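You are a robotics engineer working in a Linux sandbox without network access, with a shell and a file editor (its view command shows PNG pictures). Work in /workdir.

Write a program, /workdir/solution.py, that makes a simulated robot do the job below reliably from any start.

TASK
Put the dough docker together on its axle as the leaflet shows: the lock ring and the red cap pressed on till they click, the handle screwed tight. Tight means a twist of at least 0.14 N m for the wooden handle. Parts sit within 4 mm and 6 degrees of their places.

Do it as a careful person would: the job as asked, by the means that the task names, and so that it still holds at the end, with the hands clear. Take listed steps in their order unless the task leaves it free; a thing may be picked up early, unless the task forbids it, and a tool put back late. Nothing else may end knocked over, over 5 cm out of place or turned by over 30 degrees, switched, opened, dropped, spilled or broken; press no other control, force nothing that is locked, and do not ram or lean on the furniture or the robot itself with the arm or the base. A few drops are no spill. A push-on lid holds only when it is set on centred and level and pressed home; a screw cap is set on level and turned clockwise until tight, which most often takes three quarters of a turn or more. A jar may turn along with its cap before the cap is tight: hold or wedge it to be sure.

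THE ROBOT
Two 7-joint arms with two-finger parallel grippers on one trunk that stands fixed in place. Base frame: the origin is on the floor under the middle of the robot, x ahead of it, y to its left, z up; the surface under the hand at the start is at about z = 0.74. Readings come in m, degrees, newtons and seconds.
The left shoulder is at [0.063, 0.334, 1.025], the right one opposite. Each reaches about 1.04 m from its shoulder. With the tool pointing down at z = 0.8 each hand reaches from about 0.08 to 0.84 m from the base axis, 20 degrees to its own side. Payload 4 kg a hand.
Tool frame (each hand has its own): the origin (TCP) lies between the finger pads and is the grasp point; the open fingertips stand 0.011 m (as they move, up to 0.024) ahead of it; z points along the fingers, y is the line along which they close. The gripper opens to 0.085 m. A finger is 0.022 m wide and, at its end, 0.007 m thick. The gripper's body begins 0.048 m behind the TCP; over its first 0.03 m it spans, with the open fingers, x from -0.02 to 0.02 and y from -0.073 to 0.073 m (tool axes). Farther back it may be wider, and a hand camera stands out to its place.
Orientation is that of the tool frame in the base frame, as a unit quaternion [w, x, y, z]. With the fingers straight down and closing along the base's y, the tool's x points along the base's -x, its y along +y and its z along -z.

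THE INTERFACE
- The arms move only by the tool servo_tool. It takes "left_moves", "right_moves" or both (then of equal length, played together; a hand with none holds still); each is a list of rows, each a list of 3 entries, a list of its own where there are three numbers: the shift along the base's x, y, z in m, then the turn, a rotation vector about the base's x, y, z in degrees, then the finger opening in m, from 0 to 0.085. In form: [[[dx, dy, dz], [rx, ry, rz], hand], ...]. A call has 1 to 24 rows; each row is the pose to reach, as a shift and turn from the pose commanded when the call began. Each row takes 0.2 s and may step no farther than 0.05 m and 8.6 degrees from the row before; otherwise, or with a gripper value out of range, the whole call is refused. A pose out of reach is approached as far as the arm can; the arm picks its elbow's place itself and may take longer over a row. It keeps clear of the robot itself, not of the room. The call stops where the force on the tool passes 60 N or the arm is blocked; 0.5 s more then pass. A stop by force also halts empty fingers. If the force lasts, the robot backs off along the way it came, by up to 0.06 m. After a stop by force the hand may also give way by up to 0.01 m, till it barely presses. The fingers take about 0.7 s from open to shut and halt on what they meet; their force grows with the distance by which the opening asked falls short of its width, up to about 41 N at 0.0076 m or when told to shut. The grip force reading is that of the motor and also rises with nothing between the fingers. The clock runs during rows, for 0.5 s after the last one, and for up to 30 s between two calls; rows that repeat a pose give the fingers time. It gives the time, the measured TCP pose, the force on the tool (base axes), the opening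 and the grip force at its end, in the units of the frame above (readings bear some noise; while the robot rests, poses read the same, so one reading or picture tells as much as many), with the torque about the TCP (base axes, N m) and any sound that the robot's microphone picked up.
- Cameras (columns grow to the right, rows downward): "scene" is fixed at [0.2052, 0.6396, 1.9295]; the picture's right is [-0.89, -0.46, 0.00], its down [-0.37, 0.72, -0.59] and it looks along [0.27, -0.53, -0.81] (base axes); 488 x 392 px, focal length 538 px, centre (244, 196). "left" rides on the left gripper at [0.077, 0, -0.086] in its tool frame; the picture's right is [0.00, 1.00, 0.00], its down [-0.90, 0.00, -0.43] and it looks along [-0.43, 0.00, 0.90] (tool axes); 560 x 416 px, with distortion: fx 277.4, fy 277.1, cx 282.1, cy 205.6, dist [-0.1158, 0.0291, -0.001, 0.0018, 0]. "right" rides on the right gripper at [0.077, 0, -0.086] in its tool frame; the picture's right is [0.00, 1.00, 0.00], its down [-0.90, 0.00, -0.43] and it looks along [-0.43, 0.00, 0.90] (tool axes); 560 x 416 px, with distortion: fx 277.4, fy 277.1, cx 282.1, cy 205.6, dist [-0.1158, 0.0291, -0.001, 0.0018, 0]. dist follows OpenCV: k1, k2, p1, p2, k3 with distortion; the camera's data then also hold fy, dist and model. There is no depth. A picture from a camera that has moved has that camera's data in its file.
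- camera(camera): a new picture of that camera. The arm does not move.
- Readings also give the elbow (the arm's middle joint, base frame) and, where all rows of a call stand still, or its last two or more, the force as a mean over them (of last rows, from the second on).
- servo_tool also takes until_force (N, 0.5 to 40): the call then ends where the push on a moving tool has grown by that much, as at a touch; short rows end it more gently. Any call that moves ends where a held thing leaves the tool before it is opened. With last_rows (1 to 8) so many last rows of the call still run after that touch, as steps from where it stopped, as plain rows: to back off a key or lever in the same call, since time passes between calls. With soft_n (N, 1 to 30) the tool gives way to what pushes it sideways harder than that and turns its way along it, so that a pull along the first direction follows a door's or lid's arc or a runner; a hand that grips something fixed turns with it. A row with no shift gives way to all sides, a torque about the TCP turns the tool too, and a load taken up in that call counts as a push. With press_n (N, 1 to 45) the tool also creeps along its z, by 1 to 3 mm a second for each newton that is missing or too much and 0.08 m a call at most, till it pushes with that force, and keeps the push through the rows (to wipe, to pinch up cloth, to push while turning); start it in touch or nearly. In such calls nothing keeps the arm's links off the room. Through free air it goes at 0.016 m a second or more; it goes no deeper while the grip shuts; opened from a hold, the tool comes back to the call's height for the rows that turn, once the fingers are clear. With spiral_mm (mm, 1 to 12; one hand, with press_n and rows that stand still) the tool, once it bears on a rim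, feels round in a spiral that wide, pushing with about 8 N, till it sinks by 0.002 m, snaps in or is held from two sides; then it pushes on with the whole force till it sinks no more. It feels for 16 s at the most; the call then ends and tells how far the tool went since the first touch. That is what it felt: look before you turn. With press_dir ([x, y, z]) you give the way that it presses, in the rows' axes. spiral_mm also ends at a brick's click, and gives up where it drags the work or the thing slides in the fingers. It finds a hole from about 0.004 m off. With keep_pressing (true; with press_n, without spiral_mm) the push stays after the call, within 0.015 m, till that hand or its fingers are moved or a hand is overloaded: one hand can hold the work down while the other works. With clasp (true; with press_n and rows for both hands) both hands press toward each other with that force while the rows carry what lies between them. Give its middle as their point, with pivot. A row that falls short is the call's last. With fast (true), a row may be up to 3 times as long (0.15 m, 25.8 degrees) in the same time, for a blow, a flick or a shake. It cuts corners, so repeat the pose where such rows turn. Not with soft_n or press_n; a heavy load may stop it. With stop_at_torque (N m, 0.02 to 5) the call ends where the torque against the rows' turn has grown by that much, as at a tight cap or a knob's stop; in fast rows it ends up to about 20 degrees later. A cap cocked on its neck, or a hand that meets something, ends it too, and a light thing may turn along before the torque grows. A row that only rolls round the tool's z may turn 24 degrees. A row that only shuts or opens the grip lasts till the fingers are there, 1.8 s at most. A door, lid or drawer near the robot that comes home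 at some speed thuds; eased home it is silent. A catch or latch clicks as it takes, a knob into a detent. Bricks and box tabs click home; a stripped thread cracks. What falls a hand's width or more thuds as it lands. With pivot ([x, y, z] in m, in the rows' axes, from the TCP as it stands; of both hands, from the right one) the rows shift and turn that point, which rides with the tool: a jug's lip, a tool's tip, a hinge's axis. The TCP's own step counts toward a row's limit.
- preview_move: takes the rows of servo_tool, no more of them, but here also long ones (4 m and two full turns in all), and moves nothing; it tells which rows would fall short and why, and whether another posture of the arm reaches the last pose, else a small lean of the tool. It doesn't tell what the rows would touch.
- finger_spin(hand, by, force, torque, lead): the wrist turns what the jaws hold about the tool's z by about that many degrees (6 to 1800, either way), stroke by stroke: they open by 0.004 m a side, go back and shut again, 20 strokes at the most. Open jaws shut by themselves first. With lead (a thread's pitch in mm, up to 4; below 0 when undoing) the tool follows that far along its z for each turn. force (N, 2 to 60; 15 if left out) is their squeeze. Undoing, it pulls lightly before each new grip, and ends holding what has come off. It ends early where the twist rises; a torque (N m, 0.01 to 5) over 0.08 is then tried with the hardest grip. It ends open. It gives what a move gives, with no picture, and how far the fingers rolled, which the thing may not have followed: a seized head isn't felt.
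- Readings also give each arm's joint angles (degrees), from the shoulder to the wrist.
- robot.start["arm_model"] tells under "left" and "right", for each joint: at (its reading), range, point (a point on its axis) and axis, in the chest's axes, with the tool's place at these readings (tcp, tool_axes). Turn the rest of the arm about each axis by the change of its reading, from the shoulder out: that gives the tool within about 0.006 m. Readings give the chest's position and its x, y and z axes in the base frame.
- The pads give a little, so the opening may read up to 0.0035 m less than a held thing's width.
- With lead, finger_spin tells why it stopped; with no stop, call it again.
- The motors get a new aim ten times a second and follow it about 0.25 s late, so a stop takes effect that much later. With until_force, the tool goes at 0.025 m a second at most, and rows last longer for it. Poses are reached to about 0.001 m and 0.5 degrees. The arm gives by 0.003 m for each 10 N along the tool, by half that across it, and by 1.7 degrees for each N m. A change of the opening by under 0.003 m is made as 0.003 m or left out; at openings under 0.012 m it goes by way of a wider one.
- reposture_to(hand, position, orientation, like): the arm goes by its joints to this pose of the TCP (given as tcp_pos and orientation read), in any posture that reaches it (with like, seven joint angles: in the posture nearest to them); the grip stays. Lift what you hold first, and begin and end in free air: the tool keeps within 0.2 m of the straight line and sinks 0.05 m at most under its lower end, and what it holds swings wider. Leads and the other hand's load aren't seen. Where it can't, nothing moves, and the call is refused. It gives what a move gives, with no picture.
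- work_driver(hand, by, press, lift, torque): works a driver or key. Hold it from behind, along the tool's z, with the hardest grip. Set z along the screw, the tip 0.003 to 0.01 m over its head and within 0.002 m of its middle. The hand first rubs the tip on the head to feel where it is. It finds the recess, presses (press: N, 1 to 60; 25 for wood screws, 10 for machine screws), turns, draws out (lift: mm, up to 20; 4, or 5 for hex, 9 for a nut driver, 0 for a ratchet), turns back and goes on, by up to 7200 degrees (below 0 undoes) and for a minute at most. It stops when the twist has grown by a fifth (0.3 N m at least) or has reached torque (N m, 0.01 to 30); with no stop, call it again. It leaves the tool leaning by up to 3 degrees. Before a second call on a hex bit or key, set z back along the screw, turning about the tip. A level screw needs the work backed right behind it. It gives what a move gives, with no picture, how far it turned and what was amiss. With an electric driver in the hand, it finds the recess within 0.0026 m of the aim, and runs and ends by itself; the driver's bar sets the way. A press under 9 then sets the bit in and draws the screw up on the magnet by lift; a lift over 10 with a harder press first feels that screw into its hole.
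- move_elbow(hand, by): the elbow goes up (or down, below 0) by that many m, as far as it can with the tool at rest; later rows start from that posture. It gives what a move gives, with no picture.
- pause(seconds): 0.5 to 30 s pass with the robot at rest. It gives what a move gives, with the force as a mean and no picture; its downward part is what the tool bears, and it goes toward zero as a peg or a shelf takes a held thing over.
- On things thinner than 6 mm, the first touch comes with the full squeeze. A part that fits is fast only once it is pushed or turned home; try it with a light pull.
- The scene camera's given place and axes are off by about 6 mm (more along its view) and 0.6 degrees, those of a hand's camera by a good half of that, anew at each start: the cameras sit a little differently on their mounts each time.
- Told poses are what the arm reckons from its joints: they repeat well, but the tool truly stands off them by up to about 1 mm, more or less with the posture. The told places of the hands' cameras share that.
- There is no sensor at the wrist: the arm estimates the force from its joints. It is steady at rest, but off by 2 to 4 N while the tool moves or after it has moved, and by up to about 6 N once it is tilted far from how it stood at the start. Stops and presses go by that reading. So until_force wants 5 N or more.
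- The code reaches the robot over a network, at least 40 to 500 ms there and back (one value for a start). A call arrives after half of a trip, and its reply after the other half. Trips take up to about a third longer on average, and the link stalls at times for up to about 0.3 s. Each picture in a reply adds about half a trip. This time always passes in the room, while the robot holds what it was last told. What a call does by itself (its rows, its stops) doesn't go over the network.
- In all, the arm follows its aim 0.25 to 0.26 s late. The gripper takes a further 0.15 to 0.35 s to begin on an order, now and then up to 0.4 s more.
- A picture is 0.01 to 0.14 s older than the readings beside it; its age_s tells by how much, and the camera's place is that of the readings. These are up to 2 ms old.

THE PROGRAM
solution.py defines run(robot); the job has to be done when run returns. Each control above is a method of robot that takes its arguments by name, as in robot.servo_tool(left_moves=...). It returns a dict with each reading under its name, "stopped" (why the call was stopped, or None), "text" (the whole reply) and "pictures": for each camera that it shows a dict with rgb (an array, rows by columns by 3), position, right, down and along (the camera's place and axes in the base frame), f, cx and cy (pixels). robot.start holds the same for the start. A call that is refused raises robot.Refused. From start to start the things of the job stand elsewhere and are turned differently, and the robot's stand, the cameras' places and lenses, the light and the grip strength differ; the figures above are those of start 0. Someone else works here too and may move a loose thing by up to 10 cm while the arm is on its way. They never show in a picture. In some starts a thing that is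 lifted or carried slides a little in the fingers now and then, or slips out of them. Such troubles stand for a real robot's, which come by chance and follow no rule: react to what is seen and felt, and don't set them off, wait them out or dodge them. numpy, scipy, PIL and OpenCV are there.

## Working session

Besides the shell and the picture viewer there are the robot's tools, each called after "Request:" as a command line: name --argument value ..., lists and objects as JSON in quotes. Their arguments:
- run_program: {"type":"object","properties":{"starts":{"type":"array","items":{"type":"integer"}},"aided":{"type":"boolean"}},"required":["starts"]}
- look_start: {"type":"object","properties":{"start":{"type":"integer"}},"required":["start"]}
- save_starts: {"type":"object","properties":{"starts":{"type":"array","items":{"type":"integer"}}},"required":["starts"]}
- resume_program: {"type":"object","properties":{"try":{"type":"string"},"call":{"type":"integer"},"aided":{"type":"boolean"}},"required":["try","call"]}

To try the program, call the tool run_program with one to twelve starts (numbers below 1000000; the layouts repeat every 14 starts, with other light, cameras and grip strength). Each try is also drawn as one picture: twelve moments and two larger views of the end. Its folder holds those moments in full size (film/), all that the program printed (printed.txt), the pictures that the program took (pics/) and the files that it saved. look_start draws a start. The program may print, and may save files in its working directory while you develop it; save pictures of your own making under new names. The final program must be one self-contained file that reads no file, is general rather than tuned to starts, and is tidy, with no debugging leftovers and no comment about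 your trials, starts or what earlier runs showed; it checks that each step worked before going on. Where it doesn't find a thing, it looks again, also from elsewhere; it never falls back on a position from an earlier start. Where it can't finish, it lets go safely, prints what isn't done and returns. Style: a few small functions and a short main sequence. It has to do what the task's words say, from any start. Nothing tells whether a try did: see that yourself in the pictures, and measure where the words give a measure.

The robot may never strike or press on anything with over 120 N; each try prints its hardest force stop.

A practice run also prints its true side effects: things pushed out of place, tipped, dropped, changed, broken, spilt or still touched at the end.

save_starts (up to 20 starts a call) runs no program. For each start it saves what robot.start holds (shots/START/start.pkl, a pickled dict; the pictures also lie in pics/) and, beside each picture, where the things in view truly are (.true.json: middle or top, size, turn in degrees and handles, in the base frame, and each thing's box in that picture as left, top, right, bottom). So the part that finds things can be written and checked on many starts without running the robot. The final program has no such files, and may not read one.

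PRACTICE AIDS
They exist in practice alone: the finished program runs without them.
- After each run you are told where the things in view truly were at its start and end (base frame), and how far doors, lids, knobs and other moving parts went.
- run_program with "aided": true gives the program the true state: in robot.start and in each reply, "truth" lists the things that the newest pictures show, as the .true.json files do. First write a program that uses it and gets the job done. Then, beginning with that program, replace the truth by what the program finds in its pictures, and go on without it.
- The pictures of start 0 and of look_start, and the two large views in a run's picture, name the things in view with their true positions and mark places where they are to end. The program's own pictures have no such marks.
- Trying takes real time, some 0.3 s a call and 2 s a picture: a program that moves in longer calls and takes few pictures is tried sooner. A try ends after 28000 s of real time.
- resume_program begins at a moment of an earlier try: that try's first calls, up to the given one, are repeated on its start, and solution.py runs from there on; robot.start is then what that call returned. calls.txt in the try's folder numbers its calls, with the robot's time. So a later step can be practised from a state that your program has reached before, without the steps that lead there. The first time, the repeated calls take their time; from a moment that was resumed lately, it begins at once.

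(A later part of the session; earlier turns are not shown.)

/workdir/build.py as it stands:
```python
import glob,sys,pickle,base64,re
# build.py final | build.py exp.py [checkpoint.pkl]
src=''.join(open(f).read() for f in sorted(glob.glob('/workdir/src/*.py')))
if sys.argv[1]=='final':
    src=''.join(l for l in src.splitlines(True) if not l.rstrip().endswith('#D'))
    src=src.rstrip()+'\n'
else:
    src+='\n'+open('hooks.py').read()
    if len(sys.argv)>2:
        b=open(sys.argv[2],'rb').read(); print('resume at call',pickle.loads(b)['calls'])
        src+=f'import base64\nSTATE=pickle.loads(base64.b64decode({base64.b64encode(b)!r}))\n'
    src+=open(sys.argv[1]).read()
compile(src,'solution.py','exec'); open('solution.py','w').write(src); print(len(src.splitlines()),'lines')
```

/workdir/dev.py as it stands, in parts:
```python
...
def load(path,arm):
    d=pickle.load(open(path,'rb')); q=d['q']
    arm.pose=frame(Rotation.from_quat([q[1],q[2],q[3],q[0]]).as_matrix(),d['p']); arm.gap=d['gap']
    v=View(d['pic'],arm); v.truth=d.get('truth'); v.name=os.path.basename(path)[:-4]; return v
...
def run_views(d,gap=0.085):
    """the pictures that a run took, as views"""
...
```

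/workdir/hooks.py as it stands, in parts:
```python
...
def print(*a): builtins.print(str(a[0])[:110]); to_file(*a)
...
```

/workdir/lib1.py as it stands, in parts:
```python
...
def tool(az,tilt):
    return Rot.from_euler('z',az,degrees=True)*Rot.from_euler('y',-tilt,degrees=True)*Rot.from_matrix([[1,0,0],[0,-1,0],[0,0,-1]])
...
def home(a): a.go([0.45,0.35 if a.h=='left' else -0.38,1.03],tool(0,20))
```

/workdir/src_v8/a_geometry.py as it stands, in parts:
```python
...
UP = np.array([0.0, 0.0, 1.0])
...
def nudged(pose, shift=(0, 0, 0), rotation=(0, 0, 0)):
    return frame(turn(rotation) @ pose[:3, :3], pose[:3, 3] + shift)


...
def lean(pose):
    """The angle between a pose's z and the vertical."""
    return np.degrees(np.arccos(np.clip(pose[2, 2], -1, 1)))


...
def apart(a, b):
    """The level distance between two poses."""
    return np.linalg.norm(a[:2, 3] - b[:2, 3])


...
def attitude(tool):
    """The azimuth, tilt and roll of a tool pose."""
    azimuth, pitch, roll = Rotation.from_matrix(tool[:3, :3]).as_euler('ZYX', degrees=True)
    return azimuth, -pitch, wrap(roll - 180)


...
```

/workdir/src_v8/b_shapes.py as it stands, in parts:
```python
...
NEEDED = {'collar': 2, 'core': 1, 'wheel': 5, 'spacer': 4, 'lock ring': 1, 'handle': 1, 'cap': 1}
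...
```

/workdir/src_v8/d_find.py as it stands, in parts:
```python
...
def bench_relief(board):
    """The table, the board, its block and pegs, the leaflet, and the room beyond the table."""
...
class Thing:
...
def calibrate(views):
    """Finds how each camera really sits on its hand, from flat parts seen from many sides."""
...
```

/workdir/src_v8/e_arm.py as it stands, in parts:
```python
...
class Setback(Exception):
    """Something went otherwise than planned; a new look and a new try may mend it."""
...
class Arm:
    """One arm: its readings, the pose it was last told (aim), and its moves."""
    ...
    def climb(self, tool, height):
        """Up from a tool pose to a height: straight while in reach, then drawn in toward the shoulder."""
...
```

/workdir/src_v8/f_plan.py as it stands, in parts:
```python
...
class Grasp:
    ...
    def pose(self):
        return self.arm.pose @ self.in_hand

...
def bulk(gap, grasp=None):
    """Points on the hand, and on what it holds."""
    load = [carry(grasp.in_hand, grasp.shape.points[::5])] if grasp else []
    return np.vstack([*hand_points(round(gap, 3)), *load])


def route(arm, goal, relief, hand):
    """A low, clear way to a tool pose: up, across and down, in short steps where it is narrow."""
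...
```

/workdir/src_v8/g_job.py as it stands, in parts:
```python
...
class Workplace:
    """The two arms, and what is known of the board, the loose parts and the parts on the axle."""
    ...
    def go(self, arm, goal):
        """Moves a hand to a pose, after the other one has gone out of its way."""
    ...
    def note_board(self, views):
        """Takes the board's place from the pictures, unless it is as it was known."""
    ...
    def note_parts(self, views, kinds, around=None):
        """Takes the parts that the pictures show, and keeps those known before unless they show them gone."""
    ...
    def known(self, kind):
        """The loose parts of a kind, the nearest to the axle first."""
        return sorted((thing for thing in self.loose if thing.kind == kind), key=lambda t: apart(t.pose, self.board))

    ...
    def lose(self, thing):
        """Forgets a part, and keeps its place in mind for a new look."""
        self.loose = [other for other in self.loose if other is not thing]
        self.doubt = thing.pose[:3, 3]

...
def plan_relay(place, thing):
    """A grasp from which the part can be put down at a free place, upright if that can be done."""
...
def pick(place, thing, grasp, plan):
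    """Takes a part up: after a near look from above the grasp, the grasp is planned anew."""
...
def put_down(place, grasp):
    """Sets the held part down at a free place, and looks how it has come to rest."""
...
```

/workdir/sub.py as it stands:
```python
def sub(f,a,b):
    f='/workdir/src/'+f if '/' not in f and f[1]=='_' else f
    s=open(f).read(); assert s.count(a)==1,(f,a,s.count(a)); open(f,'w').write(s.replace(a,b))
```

```bash
cd /workdir && cat > t42.py <<'E'
from dev import *
d=sys.argv[1]
V=run_views(d,0.06)
print(' | '.join('%s %s %s'%(v.name,' '.join('%.3f'%x for x in v.tool[:3,3]).replace('0.','.'),tuple(int(round(a)) for a in attitude(v.tool)[:2])) for v in V[10:] if not (v.tool[2,3]>1.0 and round(attitude(v.tool)[1]) in (20,25,30))))
E
python3 t42.py runs/040_start84
```

```text
039r .649 -.167 .849 (-79, -8) | 055r .430 -.220 .882 (-28, 25) | 057r .487 -.275 .881 (7, 25) | 060r .444 -.345 .881 (42, 25) | 066r .725 -.142 .846 (-38, -3) | 083r .619 -.105 .893 (-19, 25) | 087r .652 -.227 .890 (51, 25) | 092r .725 -.142 .846 (-38, -3) | 113r .725 -.142 .845 (-38, -3) | 128r .620 -.104 .892 (-19, 25) | 132r .653 -.226 .890 (51, 25) | 137r .725 -.142 .845 (-38, -3) | 152r .620 -.104 .892 (-19, 25) | 156r .653 -.226 .892 (50, 25) | 161r .725 -.142 .844 (-37, -3) | 207r .725 -.141 .846 (-37, -3) | 230r .725 -.141 .845 (-37, -3) | 245l .475 .155 .881 (-66, 25) | 248l .485 .074 .880 (-31, 25) | 250l .410 .046 .880 (4, 25) | 253l .519 .054 .846 (-36, 22) | 266l .475 .155 .881 (-66, 25) | 268l .486 .075 .880 (-31, 25) | 270l .410 .045 .881 (4, 25) | 277r .369 -.248 .881 (-28, 10) | 279r .429 -.287 .881 (6, 10) | 281r .379 -.339 .881 (41, 10) | 284r .548 -.163 .851 (18, 22) | 290r .622 -.116 1.004 (21, 22) | 298r .576 -.133 .987 (21, 35) | 301r .714 -.226 .919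 (-4, 22) | 308r .611 -.100 1.079 (-4, 22) | 316r .575 -.134 .988 (21, 35) | 321l .595 -.004 .846 (-39, 22) | 327l .620 -.065 .999 (-49, 22) | 334l .586 -.054 .986 (-37, 35) | 339r .714 -.307 .851 (6, 22) | 346r .614 -.100 1.003 (-4, 22) | 353r .575 -.134 .987 (21, 35) | 358l .519 .054 .846 (-31, 22) | 365l .602 -.101 .999 (-4, 22) | 372l .586 -.054 .986 (-36, 35) | 376r .525 -.271 .851 (7, 22) | 382r .631 -.139 1.004 (56, 22) | 390r .575 -.133 .987 (21, 35) | 394l .607 .130 .847 (-14, 22) | 400l .631 -.058 .999 (-64, 22) | 407l .585 -.053 .986 (-36, 35) | 412r .667 -.437 .851 (-7, 22) | 418r .625 -.133 1.004 (46, 22) | 425r .575 -.133 .987 (21, 35) | 429l .729 .253 .846 (-6, 22) | 435l .611 -.075 .999 (-34, 22) | 443l .585 -.054 .986 (-36, 35) | 448r .579 -.434 .851 (-13, 22) | 454r .614 -.108 1.004 (6, 22) | 461r .574 -.134 .987 (21, 35) | 490l .735 .305 .880 (-43, 25) | 492l .776 .236 .880 (-7, 25) | 494l .718 .179 .880 (27, 25) | 497l .815 .230 .846 (-3, 22) | 509l .599 .321 .880 (-43, 25) | 511l .640 .250 .880 (-8, 25) | 513l .583 .195 .880 (27, 25) | 516l .681 .245 .846 (-10, 22) | 523l .603 -.087 .999 (-19, 22) | 530l .585 -.054 .985 (-36, 35) | 533l .736 .125 .848 (-21, 22) | 538l .736 .124 .778 (-22, 22) | 540l .613 -.087 1.000 (-24, 22) | 547l .585 -.054 .986 (-36, 35) | 561r .439 -.287 .839 (3, 17) | 567r .621 -.116 1.004 (21, 22) | 574r .575 -.134 .988 (21, 35) | 577r .604 -.294 .853 (70, 27) | 592r .456 -.240 .881 (-31, 25) | 594r .510 -.300 .882 (4, 25) | 597r .463 -.366 .881 (38, 25) | 600r .546 -.294 .887 (-41, 22) | 605r .547 -.294 .817 (-41, 22) | 607r .614 -.120 1.045 (20, 22) | 615r .576 -.134 1.053 (20, 35) | 617r .576 -.134 1.053 (20, 35) | 720r .496 -.181 .853 (17, 22) | 725r .497 -.182 .783 (15, 22) | 728r .621 -.117 1.072 (20, 22) | 735r .576 -.133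 1.062 (20, 35)
```

```bash
cd /workdir && awk '$1>=32 && $1<=235 {printf "%s%s ", $1, substr($4,1,1)}' runs/040_start84/calls.txt; echo; cat t9.py | head -60
```

```text
32s 33s 34s 35p 36s 37s 38s 39s 40s 41s 42s 43c 44s 45c 46s 47c 48p 49s 50r 51s 52c 53p 54s 55s 56s 57s 58s 59s 60s 61s 62s 63s 64s 65c 66s 67c 68s 69c 70p 71s 72s 73c 74p 75s 76s 77s 78s 79s 80s 81s 82s 83s 84s 85s 86s 87s 88s 89p 90s 91c 92p 93s 94s 95s 96s 97s 98s 99s 100s 101s 102s 103s 104c 105s 106c 107s 108c 109p 110s 111s 112c 113p 114s 115s 116s 117s 118s 119s 120s 121s 122s 123s 124s 125c 126s 127c 128s 129c 130p 131s 132s 133c 134p 135s 136s 137s 138s 139s 140s 141s 142s 143s 144s 145s 146s 147s 148s 149r 150s 151c 152s 153c 154s 155c 156s 157c 158s 159c 160s 161r 162s 163c 164s 165c 166s 167c 168s 169c 170s 171c 172p 173s 174s 175c 176p 177s 178s 179s 180s 181s 182s 183s 184s 185s 186s 187s 188s 189s 190s 191s 192s 193s 194s 195p 196s 197c 198p 199s 200s 201s 202p 203s 204s 205s 206s 207s 208s 209s 210s 211c 212s 213c 214s 215c 216p 217s 218c 219p 220s 221s 222s 223p 224s 225s 226s 227s 228s 229s 230c 231s 232c 233s 234c 235p 
# offline planning test: the whole job on a kinematic stand-in, true layouts or random ones (N>=100)
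import dev
from dev import *
from multiprocessing import Pool
class R:
    Refused=KeyError
    start={'chest position':[0,0,1.025],**{h+k:v for h in('left','right') for k,v in(('_orientation',[0,0,1,0]),('_tcp_pos',[0,0,0]),('_finger_gap',0.085),('_force',[0,0,0]),('_moment',[0,0,0]),('_joint angles',[0]*7))},'stopped':None}
def layout(st):
    T=true_things(st); ax=[t for k,t in T if k=='axle'][0]; B=upright((*ax['centre'][:2],BOARD_Z),ax['yaw']+90); th=[]
    for k,t in T:
        if k=='axle': continue
        p=true_pose(k,t)
        if k!='handle' and t['tilt']%180:
            out=beyond(B,BOARD,p[:2,3]); p=frame(tipped(t['tilt'],bearing(B[:,0])+90*out.argmax()),t['centre'])
        th.append(Thing(k,p,1)); th[-1].examined=True
    return B,th
def one(st):
    cv2.setNumThreads(1); t0=time.time(); out=[]
    P=Workplace(R); P.board,P.loose=layout(st); P.bench=bench_relief(P.board)
    if st>=100:
        rng=np.random.default_rng(st); keep_=[]
        for t in P.loose:
            while 1:
                loc=rng.uniform((-0.17,-0.38),(0.11,0.38)); at=carry(P.board,(*loc,0))[:2]
                axes=turn(rng.uniform(0,360)*UP)@(turn([0,90,0]) if t.kind=='handle' else np.eye(3))
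                t.pose=resting(t.kind,axes,at,BOARD_Z); r=P.bench if not keep_ else rel
                if r.grown(0.006).headroom(t.points)>-0.001: break
            keep_.append(t); rel=Relief(r.heights.copy()); rel.add(t.points)
    def follow(a,path,**o): a.aim=a.pose=path[-1]; a.gap=max(a.opening,a.opening+0.012); return True
    Arm.follow=follow; Arm.can_follow=lambda *a:True
    for a in P.arms: a.aim=a.pose=a.home
    dev.confirm=lambda place,thing,arm,tool: place.go(arm, arm.climb(tool, tool[2, 3] + 0.07)[-1])
    def around(at,kinds):
        t=P.loose[-1]
        t.examined=True
        if t.quality==0: t.quality=1; out.append(f'relay {t.kind} lean {lean(t.pose):.0f}')
    P.look_around=around
    real=dev.__dict__.setdefault('real_push',dev.push_aside)
    def push(place,thing):
        ok=real(place,thing)
        if ok:
            a=[a for a in P.arms if a.distance_to(a.home)>0.01][0]; way=unit((a.aim-thing.pose)[:3,3]*(1,1,0))
            thing.pose=resting(thing.kind,np.eye(3) if thing.kind not in TALL else thing.pose[:3,:3],(thing.pose[:3,3]+PUSH*way)[:2],BOARD_Z); P.loose.append(thing); out.append('PUSH '+thing.kind)
        return ok
    dev.push_aside=push
    try:
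        clear_the_axle(P); out.append('|')
        for kind,seat in STEPS:
            g=fetch(P,kind); a=g.arm
            tool=holding_upright(a,g.in_hand,np.r_[P.board[:2,3],max(seat,TIP_Z)+0.022+g.shape.height/2],0); P.go(a,nudged(tool,-(g.shape.radius+0.024)*heading(attitude(tool)[0])))
            a.held=None; P.stack.append(Thing(kind,upright((*P.board[:2,3],seat+g.shape.height/2)),1))
            if g.opening-g.width<0.012: out.append('tight '+kind)
    except (Setback,GiveUp) as e: out.append('FAIL '+str(e))
    return f'{st} ({time.time()-t0:.0f}s): '+', '.join(out)
if __name__=='__main__':
    with Pool(2) as p:
        for r in p.imap(one,list(map(int,sys.argv[1:]))): print(r,flush=True)
```

```bash
cd /workdir && cat > t43.py <<'E'
import dev, traceback
from dev import *
from t9 import R
d='runs/040_start84'
if not os.path.exists('st84.pkl'):
    V=run_views(d,0.085); calibrate(V[:10]); P=Workplace(R); P.note_board(V[:10]); P.note_parts(V[:10],NEEDED)
    N={v.name:v for v in V}; P.lose(min(P.known('spacer'),key=lambda t:apart(t.pose,P.board)))
    P.note_parts([N[n] for n in('055r','057r','060r')],['spacer'],np.array([0.525,-0.271,0.757]))
    pickle.dump((P.board,[(t.kind,t.pose,t.quality) for t in P.loose]),open('st84.pkl','wb'))
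B,L=pickle.load(open('st84.pkl','rb'))
P=Workplace(R); P.board,P.bench,P.loose=B,bench_relief(B),[Thing(*t) for t in L]
def follow(a,path,**o): a.aim=a.pose=path[-1]; a.gap=max(a.opening,a.opening+0.012); return True
Arm.follow=follow; Arm.can_follow=lambda *a:True
for a in P.arms: a.aim=a.pose=a.home
th=P.known('wheel')[0]; print(B[:3,3],th.pose[:3,3],lean(th.pose))
real=route
def rt(arm,goal,relief,hand):
    r=real(arm,goal,relief,hand); print('  route',arm.name[0],arm.aim[:3,3].round(3),np.round(attitude(arm.aim)),'->',goal[:3,3].round(3),np.round(attitude(goal)),r and max(p[2,3] for p in r).round(3)); return r
dev.route=rt
g=plan_relay(P,th); print(g.arm.name,g.tool[:3,3],attitude(g.tool))
dev.confirm=lambda place,thing,arm,tool: place.go(arm, arm.climb(tool, tool[2, 3] + 0.07)[-1])
g=pick(P,th,g,plan_relay); print('picked',g.tool[:3,3],attitude(g.tool))
P.look_around=lambda *a:None
put_down(P,g)
E
python3 t43.py; sed -n '/^def route/,/return None/p' src/f_plan.py
```

```text
[ 0.6564 -0.1043  0.752 ] [ 0.7231 -0.1426  0.757 ] 0.00010064032271101106
  route r [ 0.5  -0.48  1.08] [-19.   4.   0.] -> [ 0.73  -0.14   0.804] [22. -3.  0.] None
  route r [ 0.5  -0.48  1.08] [-19.   4.   0.] -> [ 0.73  -0.14   0.804] [22. -3.  0.] None
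  route r [ 0.5  -0.48  1.08] [-19.   4.   0.] -> [ 0.731 -0.14   0.805] [22. -3.  0.] None
  route r [ 0.5  -0.48  1.08] [-19.   4.   0.] -> [ 0.731 -0.14   0.805] [22. -3.  0.] None
  route r [ 0.5  -0.48  1.08] [-19.   4.   0.] -> [ 0.724 -0.143  0.804] [-38.  -3.   0.] 1.08
  route r [ 0.5  -0.48  1.08] [-19.   4.   0.] -> [0.521 0.054 0.804] [40. -3. -0.] 1.08
right [ 0.7238 -0.1431  0.7741] (np.float64(-37.91056780145483), np.float64(-3.0000000000000044), np.float64(0.0))
  route r [ 0.5  -0.48  1.08] [-19.   4.   0.] -> [ 0.724 -0.143  0.844] [-38.  -3.   0.] 1.08
  route r [ 0.724 -0.143  0.844] [-38.  -3.   0.] -> [ 0.73  -0.14   0.804] [22. -3.  0.] 0.844
  route r [ 0.724 -0.143  0.844] [-38.  -3.   0.] -> [0.526 0.059 0.804] [40. -3.  0.] 1.0
  route r [ 0.724 -0.143  0.844] [-38.  -3.   0.] -> [ 0.73  -0.14   0.804] [22. -3.  0.] 0.898
picked [ 0.7305 -0.1396  0.7743] (np.float64(22.089432198545154), np.float64(-3.0000000000000044), np.float64(0.0))
  route r [ 0.73  -0.14   0.774] [22. -3.  0.] -> [0.526 0.059 0.804] [40. -3.  0.] None
  route r [ 0.73  -0.14   0.774] [22. -3.  0.] -> [0.521 0.062 0.804] [85. -3.  0.] None
  route r [ 0.73  -0.14   0.774] [22. -3.  0.] -> [0.528 0.053 0.804] [-5. -3.  0.] None
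  route r [ 0.73  -0.14   0.774] [22. -3.  0.] -> [0.515 0.06  0.804] [130.  -3.   0.] None
  route r [ 0.73  -0.14   0.774] [22. -3.  0.] -> [0.525 0.048 0.804] [-50.  -3.   0.] None
  route r [ 0.73  -0.14   0.774] [22. -3.  0.] -> [0.512 0.054 0.804] [175.  -3.   0.] None
  route r [ 0.73  -0.14   0.774] [22. -3.  0.] -> [0.519 0.046 0.804] [-95.  -3.   0.] None
  route r [ 0.73  -0.14   0.774] [22. -3.  0.] -> [0.527 0.084 0.804] [42. -3.  0.] None
  route r [ 0.73  -0.14   0.774] [22. -3.  0.] -> [0.522 0.087 0.804] [87. -3.  0.] None
  route r [ 0.73  -0.14   0.774] [22. -3.  0.] -> [0.529 0.078 0.804] [-3. -3.  0.] None
  route r [ 0.73  -0.14   0.774] [22. -3.  0.] -> [0.516 0.085 0.804] [132.  -3.   0.] None
  route r [ 0.73  -0.14   0.774] [22. -3.  0.] -> [0.527 0.073 0.804] [-48.  -3.   0.] None
  route r [ 0.73  -0.14   0.774] [22. -3.  0.] -> [ 0.73  -0.14   0.792] [22. -3.  0.] 0.853
def route(arm, goal, relief, hand):
    """A low, clear way to a tool pose: up, across and down, in short steps where it is narrow."""
    start = arm.aim
    lowest = max(min(start[2, 3], goal[2, 3]), 0.88 if apart(start, goal) > 0.05 else 0)
    for margin in (0.018, 0.006):
        grown = relief.grown(margin)
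        free = [end[2, 3] + margin + 0.004 - grown.headroom(carry(end, hand)) for end in (start, goal)]
        for height in np.arange(lowest, 1.25, 0.03):
            up, down = arm.climb(start, max(height, free[0])), arm.climb(goal, max(height, free[1]))
            across = [up[-1]] + arm.swing(up[-1], down[-1])
            slanted = [pose for leg in (up, down) for pose in leg if apart(pose, leg[0]) > 1e-6]
            checked = [up[-1]] + through(across, margin) + slanted
            if all(grown.headroom(carry(pose, hand)) > margin for pose in checked) and all(map(arm.reaches, across)):
                return through(up + across + down[::-1], 2.5 * margin)
    return None
```

```bash
cd /workdir && grep -n "route(" src/*.py t9.py t36.py; nproc; (time python3 t9.py $(seq 0 13) $(seq 100 139)) > t9_before.txt 2>&1; grep -c . t9_before.txt; grep "FAIL\|PUSH\|real" t9_before.txt | cut -c1-200
```

```text
src/f_plan.py:43:def route(arm, goal, relief, hand):
src/g_job.py:38:        path = route(arm, goal, self.relief(), bulk(arm.held.width if arm.held else arm.opening, arm.held))
src/g_job.py:191:        if route(arm, nudged(tool, 0.03 * UP), relief, hand) is None:
2
Still running in the background as job /tmp/bash_jobs.1000/84962dc965c4 (pid 9688).
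```

```bash
cd /workdir && cat /tmp/bash_jobs.1000/84962dc965c4/stdout | tail -22; sed -n 36,51p src/g_job.py; sed -n 186,198p src/g_job.py
```

```text
src/f_plan.py:43:def route(arm, goal, relief, hand):
src/g_job.py:38:        path = route(arm, goal, self.relief(), bulk(arm.held.width if arm.held else arm.opening, arm.held))
src/g_job.py:191:        if route(arm, nudged(tool, 0.03 * UP), relief, hand) is None:
2
57
0 (46s): relay spacer lean 0, relay wheel lean 0, PUSH wheel, relay core lean 0, |, relay wheel lean 0, relay handle lean 0
2 (33s): relay core lean 0, relay handle lean 90, |, PUSH spacer, relay spacer lean 0, relay wheel lean 0, relay handle lean 0
10 (27s): PUSH spacer, relay handle lean 0, |
110 (36s): relay spacer lean 0, PUSH spacer, |, relay handle lean 90, relay handle lean 0
118 (37s): PUSH wheel, relay wheel lean 0, |, relay wheel lean 0, relay wheel lean 0, relay collar lean 0, relay handle lean 0
122 (28s): PUSH wheel, |, relay handle lean 0
123 (30s): PUSH wheel, relay wheel lean 0, |, relay wheel lean 0, relay lock ring lean 0, relay handle lean 0
real	13m10.850s

    def travel(self, arm, goal):
        path = route(arm, goal, self.relief(), bulk(arm.held.width if arm.held else arm.opening, arm.held))
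        if path is None:
            raise Setback('no clear way for the hand')
        if not arm.follow(path):
            say(arm, 'travel')  #D
            if arm.reply['stopped']:
                raise Setback(arm.reply['stopped'])
            arm.follow(path[:np.argmin([arm.distance_to(pose) for pose in path])][:-5:-1])
            raise Setback('the arm fell short')
        if arm.distance_to(goal) > 0.0018:  # in free air, this means that the robot's own aim is another
            say(arm, 'RESYNC')  #D
            arm.aim = arm.pose
            arm.move(goal)


def allows(place, relief, arm, hand, *tools):
    """Whether there is a clear way to each of these poses, and the arm's joints allow the visit."""
    poses, relief = [arm.aim], relief.grown(0.006)  # with room to spare, so that there is a way back, too
    for tool in tools:
        if route(arm, nudged(tool, 0.03 * UP), relief, hand) is None:
            return False
        above = arm.climb(tool, tool[2, 3] + 0.06)[-1]
        poses += arm.swing(poses[-1], above)[::-6][::-1] + [tool, above]
    place.make_way(arm)
    return arm.can_follow(poses[1:25])
```

```bash
cd /workdir && python3 - <<'E'
from sub import sub
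sub('f_plan.py','''def route(arm, goal, relief, hand):
    """A low, clear way to a tool pose: up, across and down, in short steps where it is narrow."""
    start = arm.aim
''','''def route(arm, start, goal, relief, hand):
    """A low, clear way between two tool poses: up, across and down, in short steps where it is narrow."""
''')
sub('g_job.py','''        path = route(arm, goal, self.relief(), bulk(arm.held.width if arm.held else arm.opening, arm.held))
        if path is None:
            raise Setback('no clear way for the hand')
        if not arm.follow(path):
''','''        path = self.way(arm, goal)
        if not arm.follow(path):
''')
sub('g_job.py','''    def travel(self, arm, goal):
''','''    def way(self, arm, goal):
        """A clear way for a hand and its load: a direct one, or else one through the arm's home."""
        relief, hand = self.relief(), bulk(arm.held.width if arm.held else arm.opening, arm.held)
        for stops in ((arm.aim, goal), (arm.aim, arm.home, goal)):
            legs = [route(arm, start, end, relief, hand) for start, end in zip(stops, stops[1:])]
            if all(legs):
                return sum(legs, [])
        raise Setback('no clear way for the hand')

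    def travel(self, arm, goal):
''')
sub('g_job.py','''    """Whether there is a clear way to each of these poses, and the arm's joints allow the visit."""''','''    """Whether each of these poses has a clear way from the arm's home, and the arm's joints allow the visit."""''')
sub('g_job.py','route(arm, nudged(tool, 0.03 * UP), relief, hand)','route(arm, arm.home, nudged(tool, 0.03 * UP), relief, hand)')
E
(time python3 t9.py $(seq 0 13) $(seq 100 139)) > t9_after.txt 2>&1; diff <(sed 's/([0-9]*s)//' t9_before.txt) <(sed 's/([0-9]*s)//' t9_after.txt) | cut -c1-220
```

```text
Still running in the background as job /tmp/bash_jobs.1000/94005f40635a (pid 9809).
```

```bash
cd /workdir && cat /tmp/bash_jobs.1000/94005f40635a/std{out,err}; grep -c FAIL t9_after.txt; sed -i 's/def rt(arm,goal,relief,hand):/def rt(arm,start,goal,relief,hand):/; s/real(arm,goal,relief,hand)/real(arm,start,goal,relief,hand)/; s/arm.aim\[:3,3\].round(3),np.round(attitude(arm.aim))/start[:3,3].round(3),np.round(attitude(start))/' t43.py; python3 t43.py | tail -8
```

```text
1c1
< 0 : relay spacer lean 0, relay wheel lean 0, PUSH wheel, relay core lean 0, |, relay wheel lean 0, relay handle lean 0
---
> 0 : relay spacer lean 0, relay wheel lean 0, |, relay wheel lean 0, relay handle lean 0
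25c25
< 110 : relay spacer lean 0, PUSH spacer, |, relay handle lean 90, relay handle lean 0
---
> 110 : relay spacer lean 0, |, relay handle lean 90, relay handle lean 0
56,58c56,58
< real	13m10.850s
< user	25m33.414s
< sys	0m15.138s
---
> real	13m15.173s
> user	25m38.839s
> sys	0m14.160s
0
  route r [ 0.5  -0.48  1.08] [-19.   4.   0.] -> [ 0.731 -0.14   0.805] [22. -3.  0.] None
  route r [ 0.5  -0.48  1.08] [-19.   4.   0.] -> [ 0.731 -0.14   0.805] [22. -3.  0.] None
  route r [ 0.5  -0.48  1.08] [-19.   4.   0.] -> [ 0.724 -0.143  0.804] [-38.  -3.   0.] 1.08
  route r [ 0.5  -0.48  1.08] [-19.   4.   0.] -> [0.521 0.054 0.804] [40. -3. -0.] 1.08
  route r [ 0.724 -0.143  0.844] [-38.  -3.   0.] -> [ 0.724 -0.143  0.804] [-38.  -3.   0.] 0.898
picked [ 0.7238 -0.1431  0.7741] (np.float64(-37.91056780145483), np.float64(-3.0000000000000044), np.float64(0.0))
  route r [ 0.5  -0.48  1.08] [-19.   4.   0.] -> [0.521 0.054 0.804] [40. -3. -0.] 1.08
  route r [ 0.724 -0.143  0.774] [-38.  -3.   0.] -> [0.521 0.054 0.792] [40. -3. -0.] 1.03
```

```bash
cd /workdir && python3 build.py final && cp solution.py final_v9.py && cp -r src src_v9
```

```text
1604 lines
```

Request:
run_program --starts '[91,92,93,94,95,96,97,98]'

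```text
start 91: the program ran to its end; ended at 832 s after 438 calls; force stops 0; side effects: none; picture: runs/041_start91/film.png
truly, at the start (base frame, m): brass collar middle [0.566, -0.125, 0.756], turned -177.0 degrees; brass collar middle [0.57, -0.031, 0.756], turned -133.0 degrees; square core middle [0.768, -0.274, 0.805], turned 167.0 degrees; spiked wheel middle [0.748, 0.028, 0.757], turned -58.0 degrees; spacer ring middle [0.657, -0.137, 0.757], turned -8.0 degrees; spiked wheel middle [0.738, 0.156, 0.757], turned -90.0 degrees; spacer ring middle [0.715, -0.413, 0.757], turned 34.0 degrees; spiked wheel middle [0.772, 0.263, 0.757], turned -56.0 degrees; spacer ring middle [0.682, -0.282, 0.757], turned 125.0 degrees; spiked wheel middle [0.65, 0.068, 0.757], turned -150.0 degrees; spacer ring middle [0.819, -0.361, 0.754], turned 108.0 degrees; spiked wheel middle [0.626, 0.174, 0.757], turned 25.0 degrees; lock ring middle [0.625, 0.276, 0.756], turned -132.0 degrees; wooden handle middle [0.652, -0.222, 0.764], turned -19.0 degrees; handle cap middle [0.537, -0.076, 0.76], turned -12.0 degrees; docker axle middle [0.673, -0.069, 0.856], turned -90.0 degrees
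truly, at the end (base frame, m): brass collar middle [0.672, -0.069, 0.944], turned -175.0 degrees; square core middle [0.672, -0.069, 0.888], turned 173.0 degrees; spiked wheel middle [0.672, -0.069, 0.845], turned -97.0 degrees; spiked wheel middle [0.672, -0.069, 0.884], turned -97.0 degrees; spiked wheel middle [0.672, -0.069, 0.924], turned -97.0 degrees; spiked wheel middle [0.672, -0.068, 0.865], turned 173.0 degrees; spacer ring middle [0.672, -0.069, 0.914], turned 173.0 degrees; spiked wheel middle [0.672, -0.069, 0.904], turned -7.0 degrees; lock ring middle [0.672, -0.069, 0.936], turned 173.0 degrees; wooden handle middle [0.672, -0.069, 0.987], turned -159.0 degrees; handle cap middle [0.672, -0.069, 1.027], turned -15.0 degrees
The docker is put together.

start 92: the program ran to its end; ended at 1106 s after 543 calls; force stops 0; side effects: none; picture: runs/041_start92/film.png
truly, at the start (base frame, m): brass collar middle [0.448, 0.068, 0.75], turned 75.0 degrees; brass collar middle [0.533, -0.234, 0.756], turned 91.0 degrees; square core middle [0.574, 0.14, 0.805], turned 107.0 degrees; spiked wheel middle [0.661, -0.065, 0.757], turned -62.0 degrees; spacer ring middle [0.594, -0.093, 0.757], turned -179.0 degrees; spiked wheel middle [0.661, 0.446, 0.753], turned 148.0 degrees; spacer ring middle [0.765, -0.295, 0.757], turned -119.0 degrees; spiked wheel middle [0.785, 0.343, 0.754], turned 109.0 degrees; spacer ring middle [0.71, -0.142, 0.757], turned 3.0 degrees; spiked wheel middle [0.711, 0.065, 0.757], turned 125.0 degrees; spacer ring middle [0.78, -0.231, 0.755], turned -101.0 degrees; spiked wheel middle [0.605, 0.291, 0.757], turned -99.0 degrees; lock ring middle [0.732, 0.257, 0.756], turned -58.0 degrees; wooden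 handle middle [0.642, 0.189, 0.764], turned 171.0 degrees; handle cap middle [0.49, -0.082, 0.76], turned -169.0 degrees; docker axle middle [0.636, 0.035, 0.856], turned -90.0 degrees
truly, at the end (base frame, m): spiked wheel middle [0.636, 0.035, 0.845], turned -92.0 degrees; spiked wheel middle [0.636, 0.035, 0.924], turned -1.0 degrees; spiked wheel middle [0.636, 0.035, 0.904], turned 89.0 degrees; spiked wheel middle [0.636, 0.035, 0.865], turned 179.0 degrees; spiked wheel middle [0.636, 0.035, 0.884], turned -91.0 degrees; lock ring middle [0.636, 0.035, 0.936], turned -92.0 degrees; wooden handle middle [0.636, 0.035, 0.987], turned 45.0 degrees; handle cap middle [0.636, 0.035, 1.027], turned -167.0 degrees
The docker is put together.

start 93: the program ran to its end; ended at 1180 s after 531 calls; force stops 0; side effects: none; picture: runs/041_start93/film.png
truly, at the start (base frame, m): brass collar middle [0.508, 0.092, 0.756], turned 31.0 degrees; brass collar middle [0.475, -0.188, 0.756], turned 134.0 degrees; square core middle [0.748, -0.206, 0.805], turned -30.0 degrees; spiked wheel middle [0.755, -0.03, 0.757], turned -96.0 degrees; spacer ring middle [0.669, -0.21, 0.757], turned -102.0 degrees; spiked wheel middle [0.592, -0.058, 0.757], turned 26.0 degrees; spacer ring middle [0.742, -0.453, 0.757], turned 133.0 degrees; spiked wheel middle [0.668, 0.242, 0.757], turned -143.0 degrees; spacer ring middle [0.64, -0.266, 0.757], turned -152.0 degrees; spiked wheel middle [0.682, 0.048, 0.757], turned 87.0 degrees; spacer ring middle [0.621, -0.436, 0.757], turned -125.0 degrees; spiked wheel middle [0.679, 0.134, 0.757], turned 85.0 degrees; lock ring middle [0.772, 0.297, 0.755], turned 84.0 degrees; wooden handle middle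 [0.679, -0.15, 0.764], turned 169.0 degrees; handle cap middle [0.503, -0.253, 0.76], turned -21.0 degrees; docker axle middle [0.655, -0.1, 0.856], turned -94.0 degrees
truly, at the end (base frame, m): brass collar middle [0.655, -0.1, 0.944], turned 24.0 degrees; square core middle [0.655, -0.1, 0.888], turned -19.0 degrees; spiked wheel middle [0.654, -0.099, 0.924], turned -19.0 degrees; spiked wheel middle [0.655, -0.099, 0.845], turned -18.0 degrees; spacer ring middle [0.655, -0.099, 0.914], turned 161.0 degrees; spiked wheel middle [0.655, -0.099, 0.904], turned 161.0 degrees; spacer ring middle [0.655, -0.099, 0.875], turned 162.0 degrees; spiked wheel middle [0.655, -0.099, 0.865], turned 72.0 degrees; spacer ring middle [0.655, -0.099, 0.894], turned -109.0 degrees; spiked wheel middle [0.655, -0.099, 0.884], turned 71.0 degrees; lock ring middle [0.655, -0.1, 0.936], turned 70.0 degrees; wooden handle middle [0.655, -0.1, 0.987], turned 109.0 degrees; handle cap middle [0.655, -0.1, 1.027], turned -11.0 degrees; wooden tray middle [0.576, 0.646, 0.755], turned -94.0 degrees
Setback: the fingers missed the wheel.
Setback: stopped in row 18 (left hand): the held thing left the tool; the commanded pose is now the measured one.
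The docker is put together.

start 94: the program ran to its end; ended at 930 s after 462 calls; force stops 0; side effects: none; picture: runs/041_start94/film.png
truly, at the start (base frame, m): brass collar middle [0.48, 0.116, 0.744], turned -15.0 degrees; brass collar middle [0.504, 0.044, 0.756], turned 4.0 degrees; square core middle [0.669, 0.155, 0.805], turned 75.0 degrees; spiked wheel middle [0.754, 0.178, 0.757], turned -163.0 degrees; spacer ring middle [0.641, -0.102, 0.757], turned -77.0 degrees; spiked wheel middle [0.734, 0.319, 0.757], turned -87.0 degrees; spacer ring middle [0.751, -0.156, 0.757], turned 170.0 degrees; spiked wheel middle [0.689, 0.423, 0.757], turned 90.0 degrees; spacer ring middle [0.743, 0.09, 0.757], turned 110.0 degrees; spiked wheel middle [0.61, 0.239, 0.757], turned -167.0 degrees; spacer ring middle [0.718, -0.266, 0.757], turned 58.0 degrees; spiked wheel middle [0.801, 0.357, 0.757], turned -88.0 degrees; lock ring middle [0.605, 0.411, 0.756], turned 173.0 degrees; wooden handle middle [0.645, -0.024, 0.764], turned 99.0 degrees; handle cap middle [0.522, -0.096, 0.76], turned -109.0 degrees; docker axle middle [0.682, 0.091, 0.856], turned -87.0 degrees
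truly, at the end (base frame, m): brass collar middle [0.682, 0.09, 0.944], turned -34.0 degrees; spiked wheel middle [0.682, 0.09, 0.845], turned -176.0 degrees; spiked wheel middle [0.682, 0.091, 0.884], turned -85.0 degrees; spiked wheel middle [0.682, 0.09, 0.924], turned 95.0 degrees; spiked wheel middle [0.682, 0.091, 0.865], turned -175.0 degrees; spacer ring middle [0.682, 0.09, 0.914], turned 95.0 degrees; spiked wheel middle [0.682, 0.09, 0.904], turned -85.0 degrees; lock ring middle [0.682, 0.09, 0.936], turned -175.0 degrees; wooden handle middle [0.682, 0.091, 0.987], turned -116.0 degrees; handle cap middle [0.682, 0.091, 1.027], turned -99.0 degrees
Setback: the fingers missed the wheel.
The docker is put together.

start 95: the program ran to its end; ended at 936 s after 464 calls; force stops 0; side effects: none; picture: runs/041_start95/film.png
truly, at the start (base frame, m): brass collar middle [0.577, -0.005, 0.756], turned 100.0 degrees; brass collar middle [0.617, -0.359, 0.756], turned 53.0 degrees; square core middle [0.629, -0.12, 0.805], turned 153.0 degrees; spiked wheel middle [0.75, 0.044, 0.757], turned -82.0 degrees; spacer ring middle [0.732, -0.183, 0.757], turned 173.0 degrees; spiked wheel middle [0.671, 0.202, 0.757], turned -114.0 degrees; spacer ring middle [0.776, -0.34, 0.757], turned 63.0 degrees; spiked wheel middle [0.787, 0.268, 0.756], turned -32.0 degrees; spacer ring middle [0.645, -0.203, 0.757], turned -122.0 degrees; spiked wheel middle [0.6, 0.077, 0.757], turned -172.0 degrees; spacer ring middle [0.692, -0.354, 0.757], turned -90.0 degrees; spiked wheel middle [0.596, 0.311, 0.757], turned -29.0 degrees; lock ring middle [0.737, 0.374, 0.755], turned 109.0 degrees; wooden handle middle [0.681, 0.027, 0.764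], turned -179.0 degrees; handle cap middle [0.588, -0.058, 0.76], turned 54.0 degrees; docker axle middle [0.676, -0.037, 0.856], turned -84.0 degrees
truly, at the end (base frame, m): spiked wheel middle [0.676, -0.037, 0.845], turned -84.0 degrees; spiked wheel middle [0.676, -0.037, 0.884], turned -174.0 degrees; spiked wheel middle [0.676, -0.037, 0.924], turned -84.0 degrees; spiked wheel middle [0.676, -0.037, 0.865], turned -174.0 degrees; spiked wheel middle [0.676, -0.037, 0.904], turned -85.0 degrees; lock ring middle [0.675, -0.037, 0.936], turned -175.0 degrees; wooden handle middle [0.675, -0.037, 0.987], turned -33.0 degrees; handle cap middle [0.675, -0.037, 1.027], turned 62.0 degrees; wooden tray middle [0.476, 0.686, 0.755], turned -84.0 degrees
The docker is put together.

start 96: the program ran to its end; ended at 1226 s after 602 calls; force stops 0; side effects: none; picture: runs/041_start96/film.png
truly, at the start (base frame, m): brass collar middle [0.519, -0.419, 0.756], turned -173.0 degrees; brass collar middle [0.517, -0.185, 0.756], turned -142.0 degrees; square core middle [0.741, -0.246, 0.805], turned 145.0 degrees; spiked wheel middle [0.789, -0.043, 0.757], turned -18.0 degrees; spacer ring middle [0.74, -0.125, 0.757], turned -86.0 degrees; spiked wheel middle [0.775, 0.06, 0.757], turned -99.0 degrees; spacer ring middle [0.6, -0.517, 0.757], turned -81.0 degrees; spiked wheel middle [0.837, 0.134, 0.757], turned -156.0 degrees; spacer ring middle [0.75, -0.362, 0.757], turned 168.0 degrees; spiked wheel middle [0.662, -0.078, 0.757], turned -91.0 degrees; spacer ring middle [0.582, -0.449, 0.757], turned 79.0 degrees; spiked wheel middle [0.677, 0.113, 0.757], turned 177.0 degrees; lock ring middle [0.663, 0.184, 0.756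], turned 72.0 degrees; wooden handle middle [0.695, -0.3, 0.764], turned 52.0 degrees; handle cap middle [0.579, -0.146, 0.76], turned -92.0 degrees; docker axle middle [0.677, -0.153, 0.856], turned -99.0 degrees
truly, at the end (base frame, m): brass collar middle [0.677, -0.153, 0.944], turned -148.0 degrees; square core middle [0.677, -0.153, 0.888], turned 81.0 degrees; spiked wheel middle [0.677, -0.152, 0.865], turned -9.0 degrees; spacer ring middle [0.678, -0.153, 0.855], turned -99.0 degrees; spiked wheel middle [0.677, -0.153, 0.884], turned -99.0 degrees; spacer ring middle [0.678, -0.152, 0.914], turned -9.0 degrees; spiked wheel middle [0.678, -0.152, 0.924], turned 171.0 degrees; spacer ring middle [0.678, -0.152, 0.875], turned 171.0 degrees; spiked wheel middle [0.678, -0.153, 0.845], turned -9.0 degrees; spacer ring middle [0.678, -0.153, 0.894], turned 81.0 degrees; spiked wheel middle [0.678, -0.153, 0.904], turned 171.0 degrees; lock ring middle [0.677, -0.153, 0.936], turned 81.0 degrees; wooden handle middle [0.677, -0.153, 0.987], turned 104.0 degrees; handle cap middle [0.677, -0.153, 1.027], turned -100.0 degrees; wooden tray middle [0.664, 0.598, 0.755], turned -99.0 degrees
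Setback: the wheel fell beside the axle.
Setback: stopped in row 17 (left hand): the held thing left the tool; the commanded pose is now the measured one.
Setback: stopped in row 5 (right hand): the held thing left the tool; the commanded pose is now the measured one.
Setback: the fingers missed the handle.
The docker is put together.

start 97: the program ran to its end; ended at 925 s after 466 calls; force stops 0; side effects: none; picture: runs/041_start97/film.png
truly, at the start (base frame, m): brass collar middle [0.485, -0.109, 0.756], turned -76.0 degrees; brass collar middle [0.466, -0.047, 0.756], turned 147.0 degrees; square core middle [0.604, -0.182, 0.805], turned 106.0 degrees; spiked wheel middle [0.711, 0.075, 0.757], turned -93.0 degrees; spacer ring middle [0.711, -0.111, 0.757], turned -68.0 degrees; spiked wheel middle [0.738, 0.183, 0.757], turned 146.0 degrees; spacer ring middle [0.708, -0.33, 0.757], turned -60.0 degrees; spiked wheel middle [0.595, 0.301, 0.754], turned -133.0 degrees; spacer ring middle [0.639, -0.273, 0.757], turned 112.0 degrees; spiked wheel middle [0.624, -0.041, 0.757], turned 118.0 degrees; spacer ring middle [0.631, -0.456, 0.757], turned 137.0 degrees; spiked wheel middle [0.569, 0.093, 0.757], turned -44.0 degrees; lock ring middle [0.679, 0.289, 0.756], turned -18.0 degrees; wooden handle middle [0.729, -0.277, 0.764], turned 163.0 degrees; handle cap middle [0.553, -0.157, 0.76], turned -101.0 degrees; docker axle middle [0.638, -0.107, 0.856], turned -90.0 degrees
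truly, at the end (base frame, m): brass collar middle [0.638, -0.106, 0.944], turned 128.0 degrees; square core middle [0.638, -0.106, 0.888], turned 89.0 degrees; spiked wheel middle [0.638, -0.106, 0.865], turned -91.0 degrees; spiked wheel middle [0.637, -0.106, 0.904], turned 88.0 degrees; spiked wheel middle [0.637, -0.106, 0.924], turned 180.0 degrees; spiked wheel middle [0.637, -0.107, 0.845], turned 179.0 degrees; spiked wheel middle [0.637, -0.106, 0.884], turned -91.0 degrees; lock ring middle [0.638, -0.106, 0.936], turned -91.0 degrees; wooden handle middle [0.638, -0.107, 0.987], turned -88.0 degrees; handle cap middle [0.638, -0.107, 1.027], turned -102.0 degrees; wooden tray middle [0.51, 0.633, 0.755], turned -90.0 degrees
The docker is put together.

start 98: the program ran to its end; ended at 1158 s after 504 calls; force stops 0; side effects: none; picture: runs/041_start98/film.png
truly, at the start (base frame, m): brass collar middle [0.439, -0.289, 0.744], turned -52.0 degrees; brass collar middle [0.551, -0.163, 0.756], turned -151.0 degrees; square core middle [0.72, -0.228, 0.805], turned -93.0 degrees; spiked wheel middle [0.723, -0.143, 0.757], turned -23.0 degrees; spacer ring middle [0.715, -0.308, 0.757], turned -93.0 degrees; spiked wheel middle [0.816, 0.231, 0.756], turned 10.0 degrees; spacer ring middle [0.581, -0.436, 0.757], turned 67.0 degrees; spiked wheel middle [0.729, 0.253, 0.757], turned 114.0 degrees; spacer ring middle [0.646, -0.157, 0.757], turned 39.0 degrees; spiked wheel middle [0.596, -0.004, 0.757], turned 21.0 degrees; spacer ring middle [0.669, -0.44, 0.757], turned -146.0 degrees; spiked wheel middle [0.608, 0.13, 0.757], turned -134.0 degrees; lock ring middle [0.739, 0.124, 0.756], turned 21.0 degrees; wooden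 handle middle [0.61, -0.278, 0.764], turned -111.0 degrees; handle cap middle [0.499, -0.182, 0.76], turned -86.0 degrees; docker axle middle [0.656, -0.104, 0.856], turned -93.0 degrees
truly, at the end (base frame, m): brass collar middle [0.655, -0.104, 0.944], turned -39.0 degrees; square core middle [0.655, -0.105, 0.888], turned -95.0 degrees; spiked wheel middle [0.655, -0.105, 0.865], turned 86.0 degrees; spiked wheel middle [0.656, -0.104, 0.924], turned -5.0 degrees; spacer ring middle [0.656, -0.104, 0.914], turned 85.0 degrees; spiked wheel middle [0.655, -0.105, 0.904], turned 85.0 degrees; spiked wheel middle [0.655, -0.104, 0.845], turned -4.0 degrees; spiked wheel middle [0.655, -0.105, 0.884], turned 176.0 degrees; lock ring middle [0.655, -0.105, 0.936], turned -5.0 degrees; wooden handle middle [0.656, -0.104, 0.987], turned -162.0 degrees; handle cap middle [0.656, -0.104, 1.027], turned -80.0 degrees; wooden tray middle [0.569, 0.641, 0.755], turned -93.0 degrees
Setback: the fingers missed the wheel.
Setback: the wheel does not lie as it seemed to.
The docker is put together.
```

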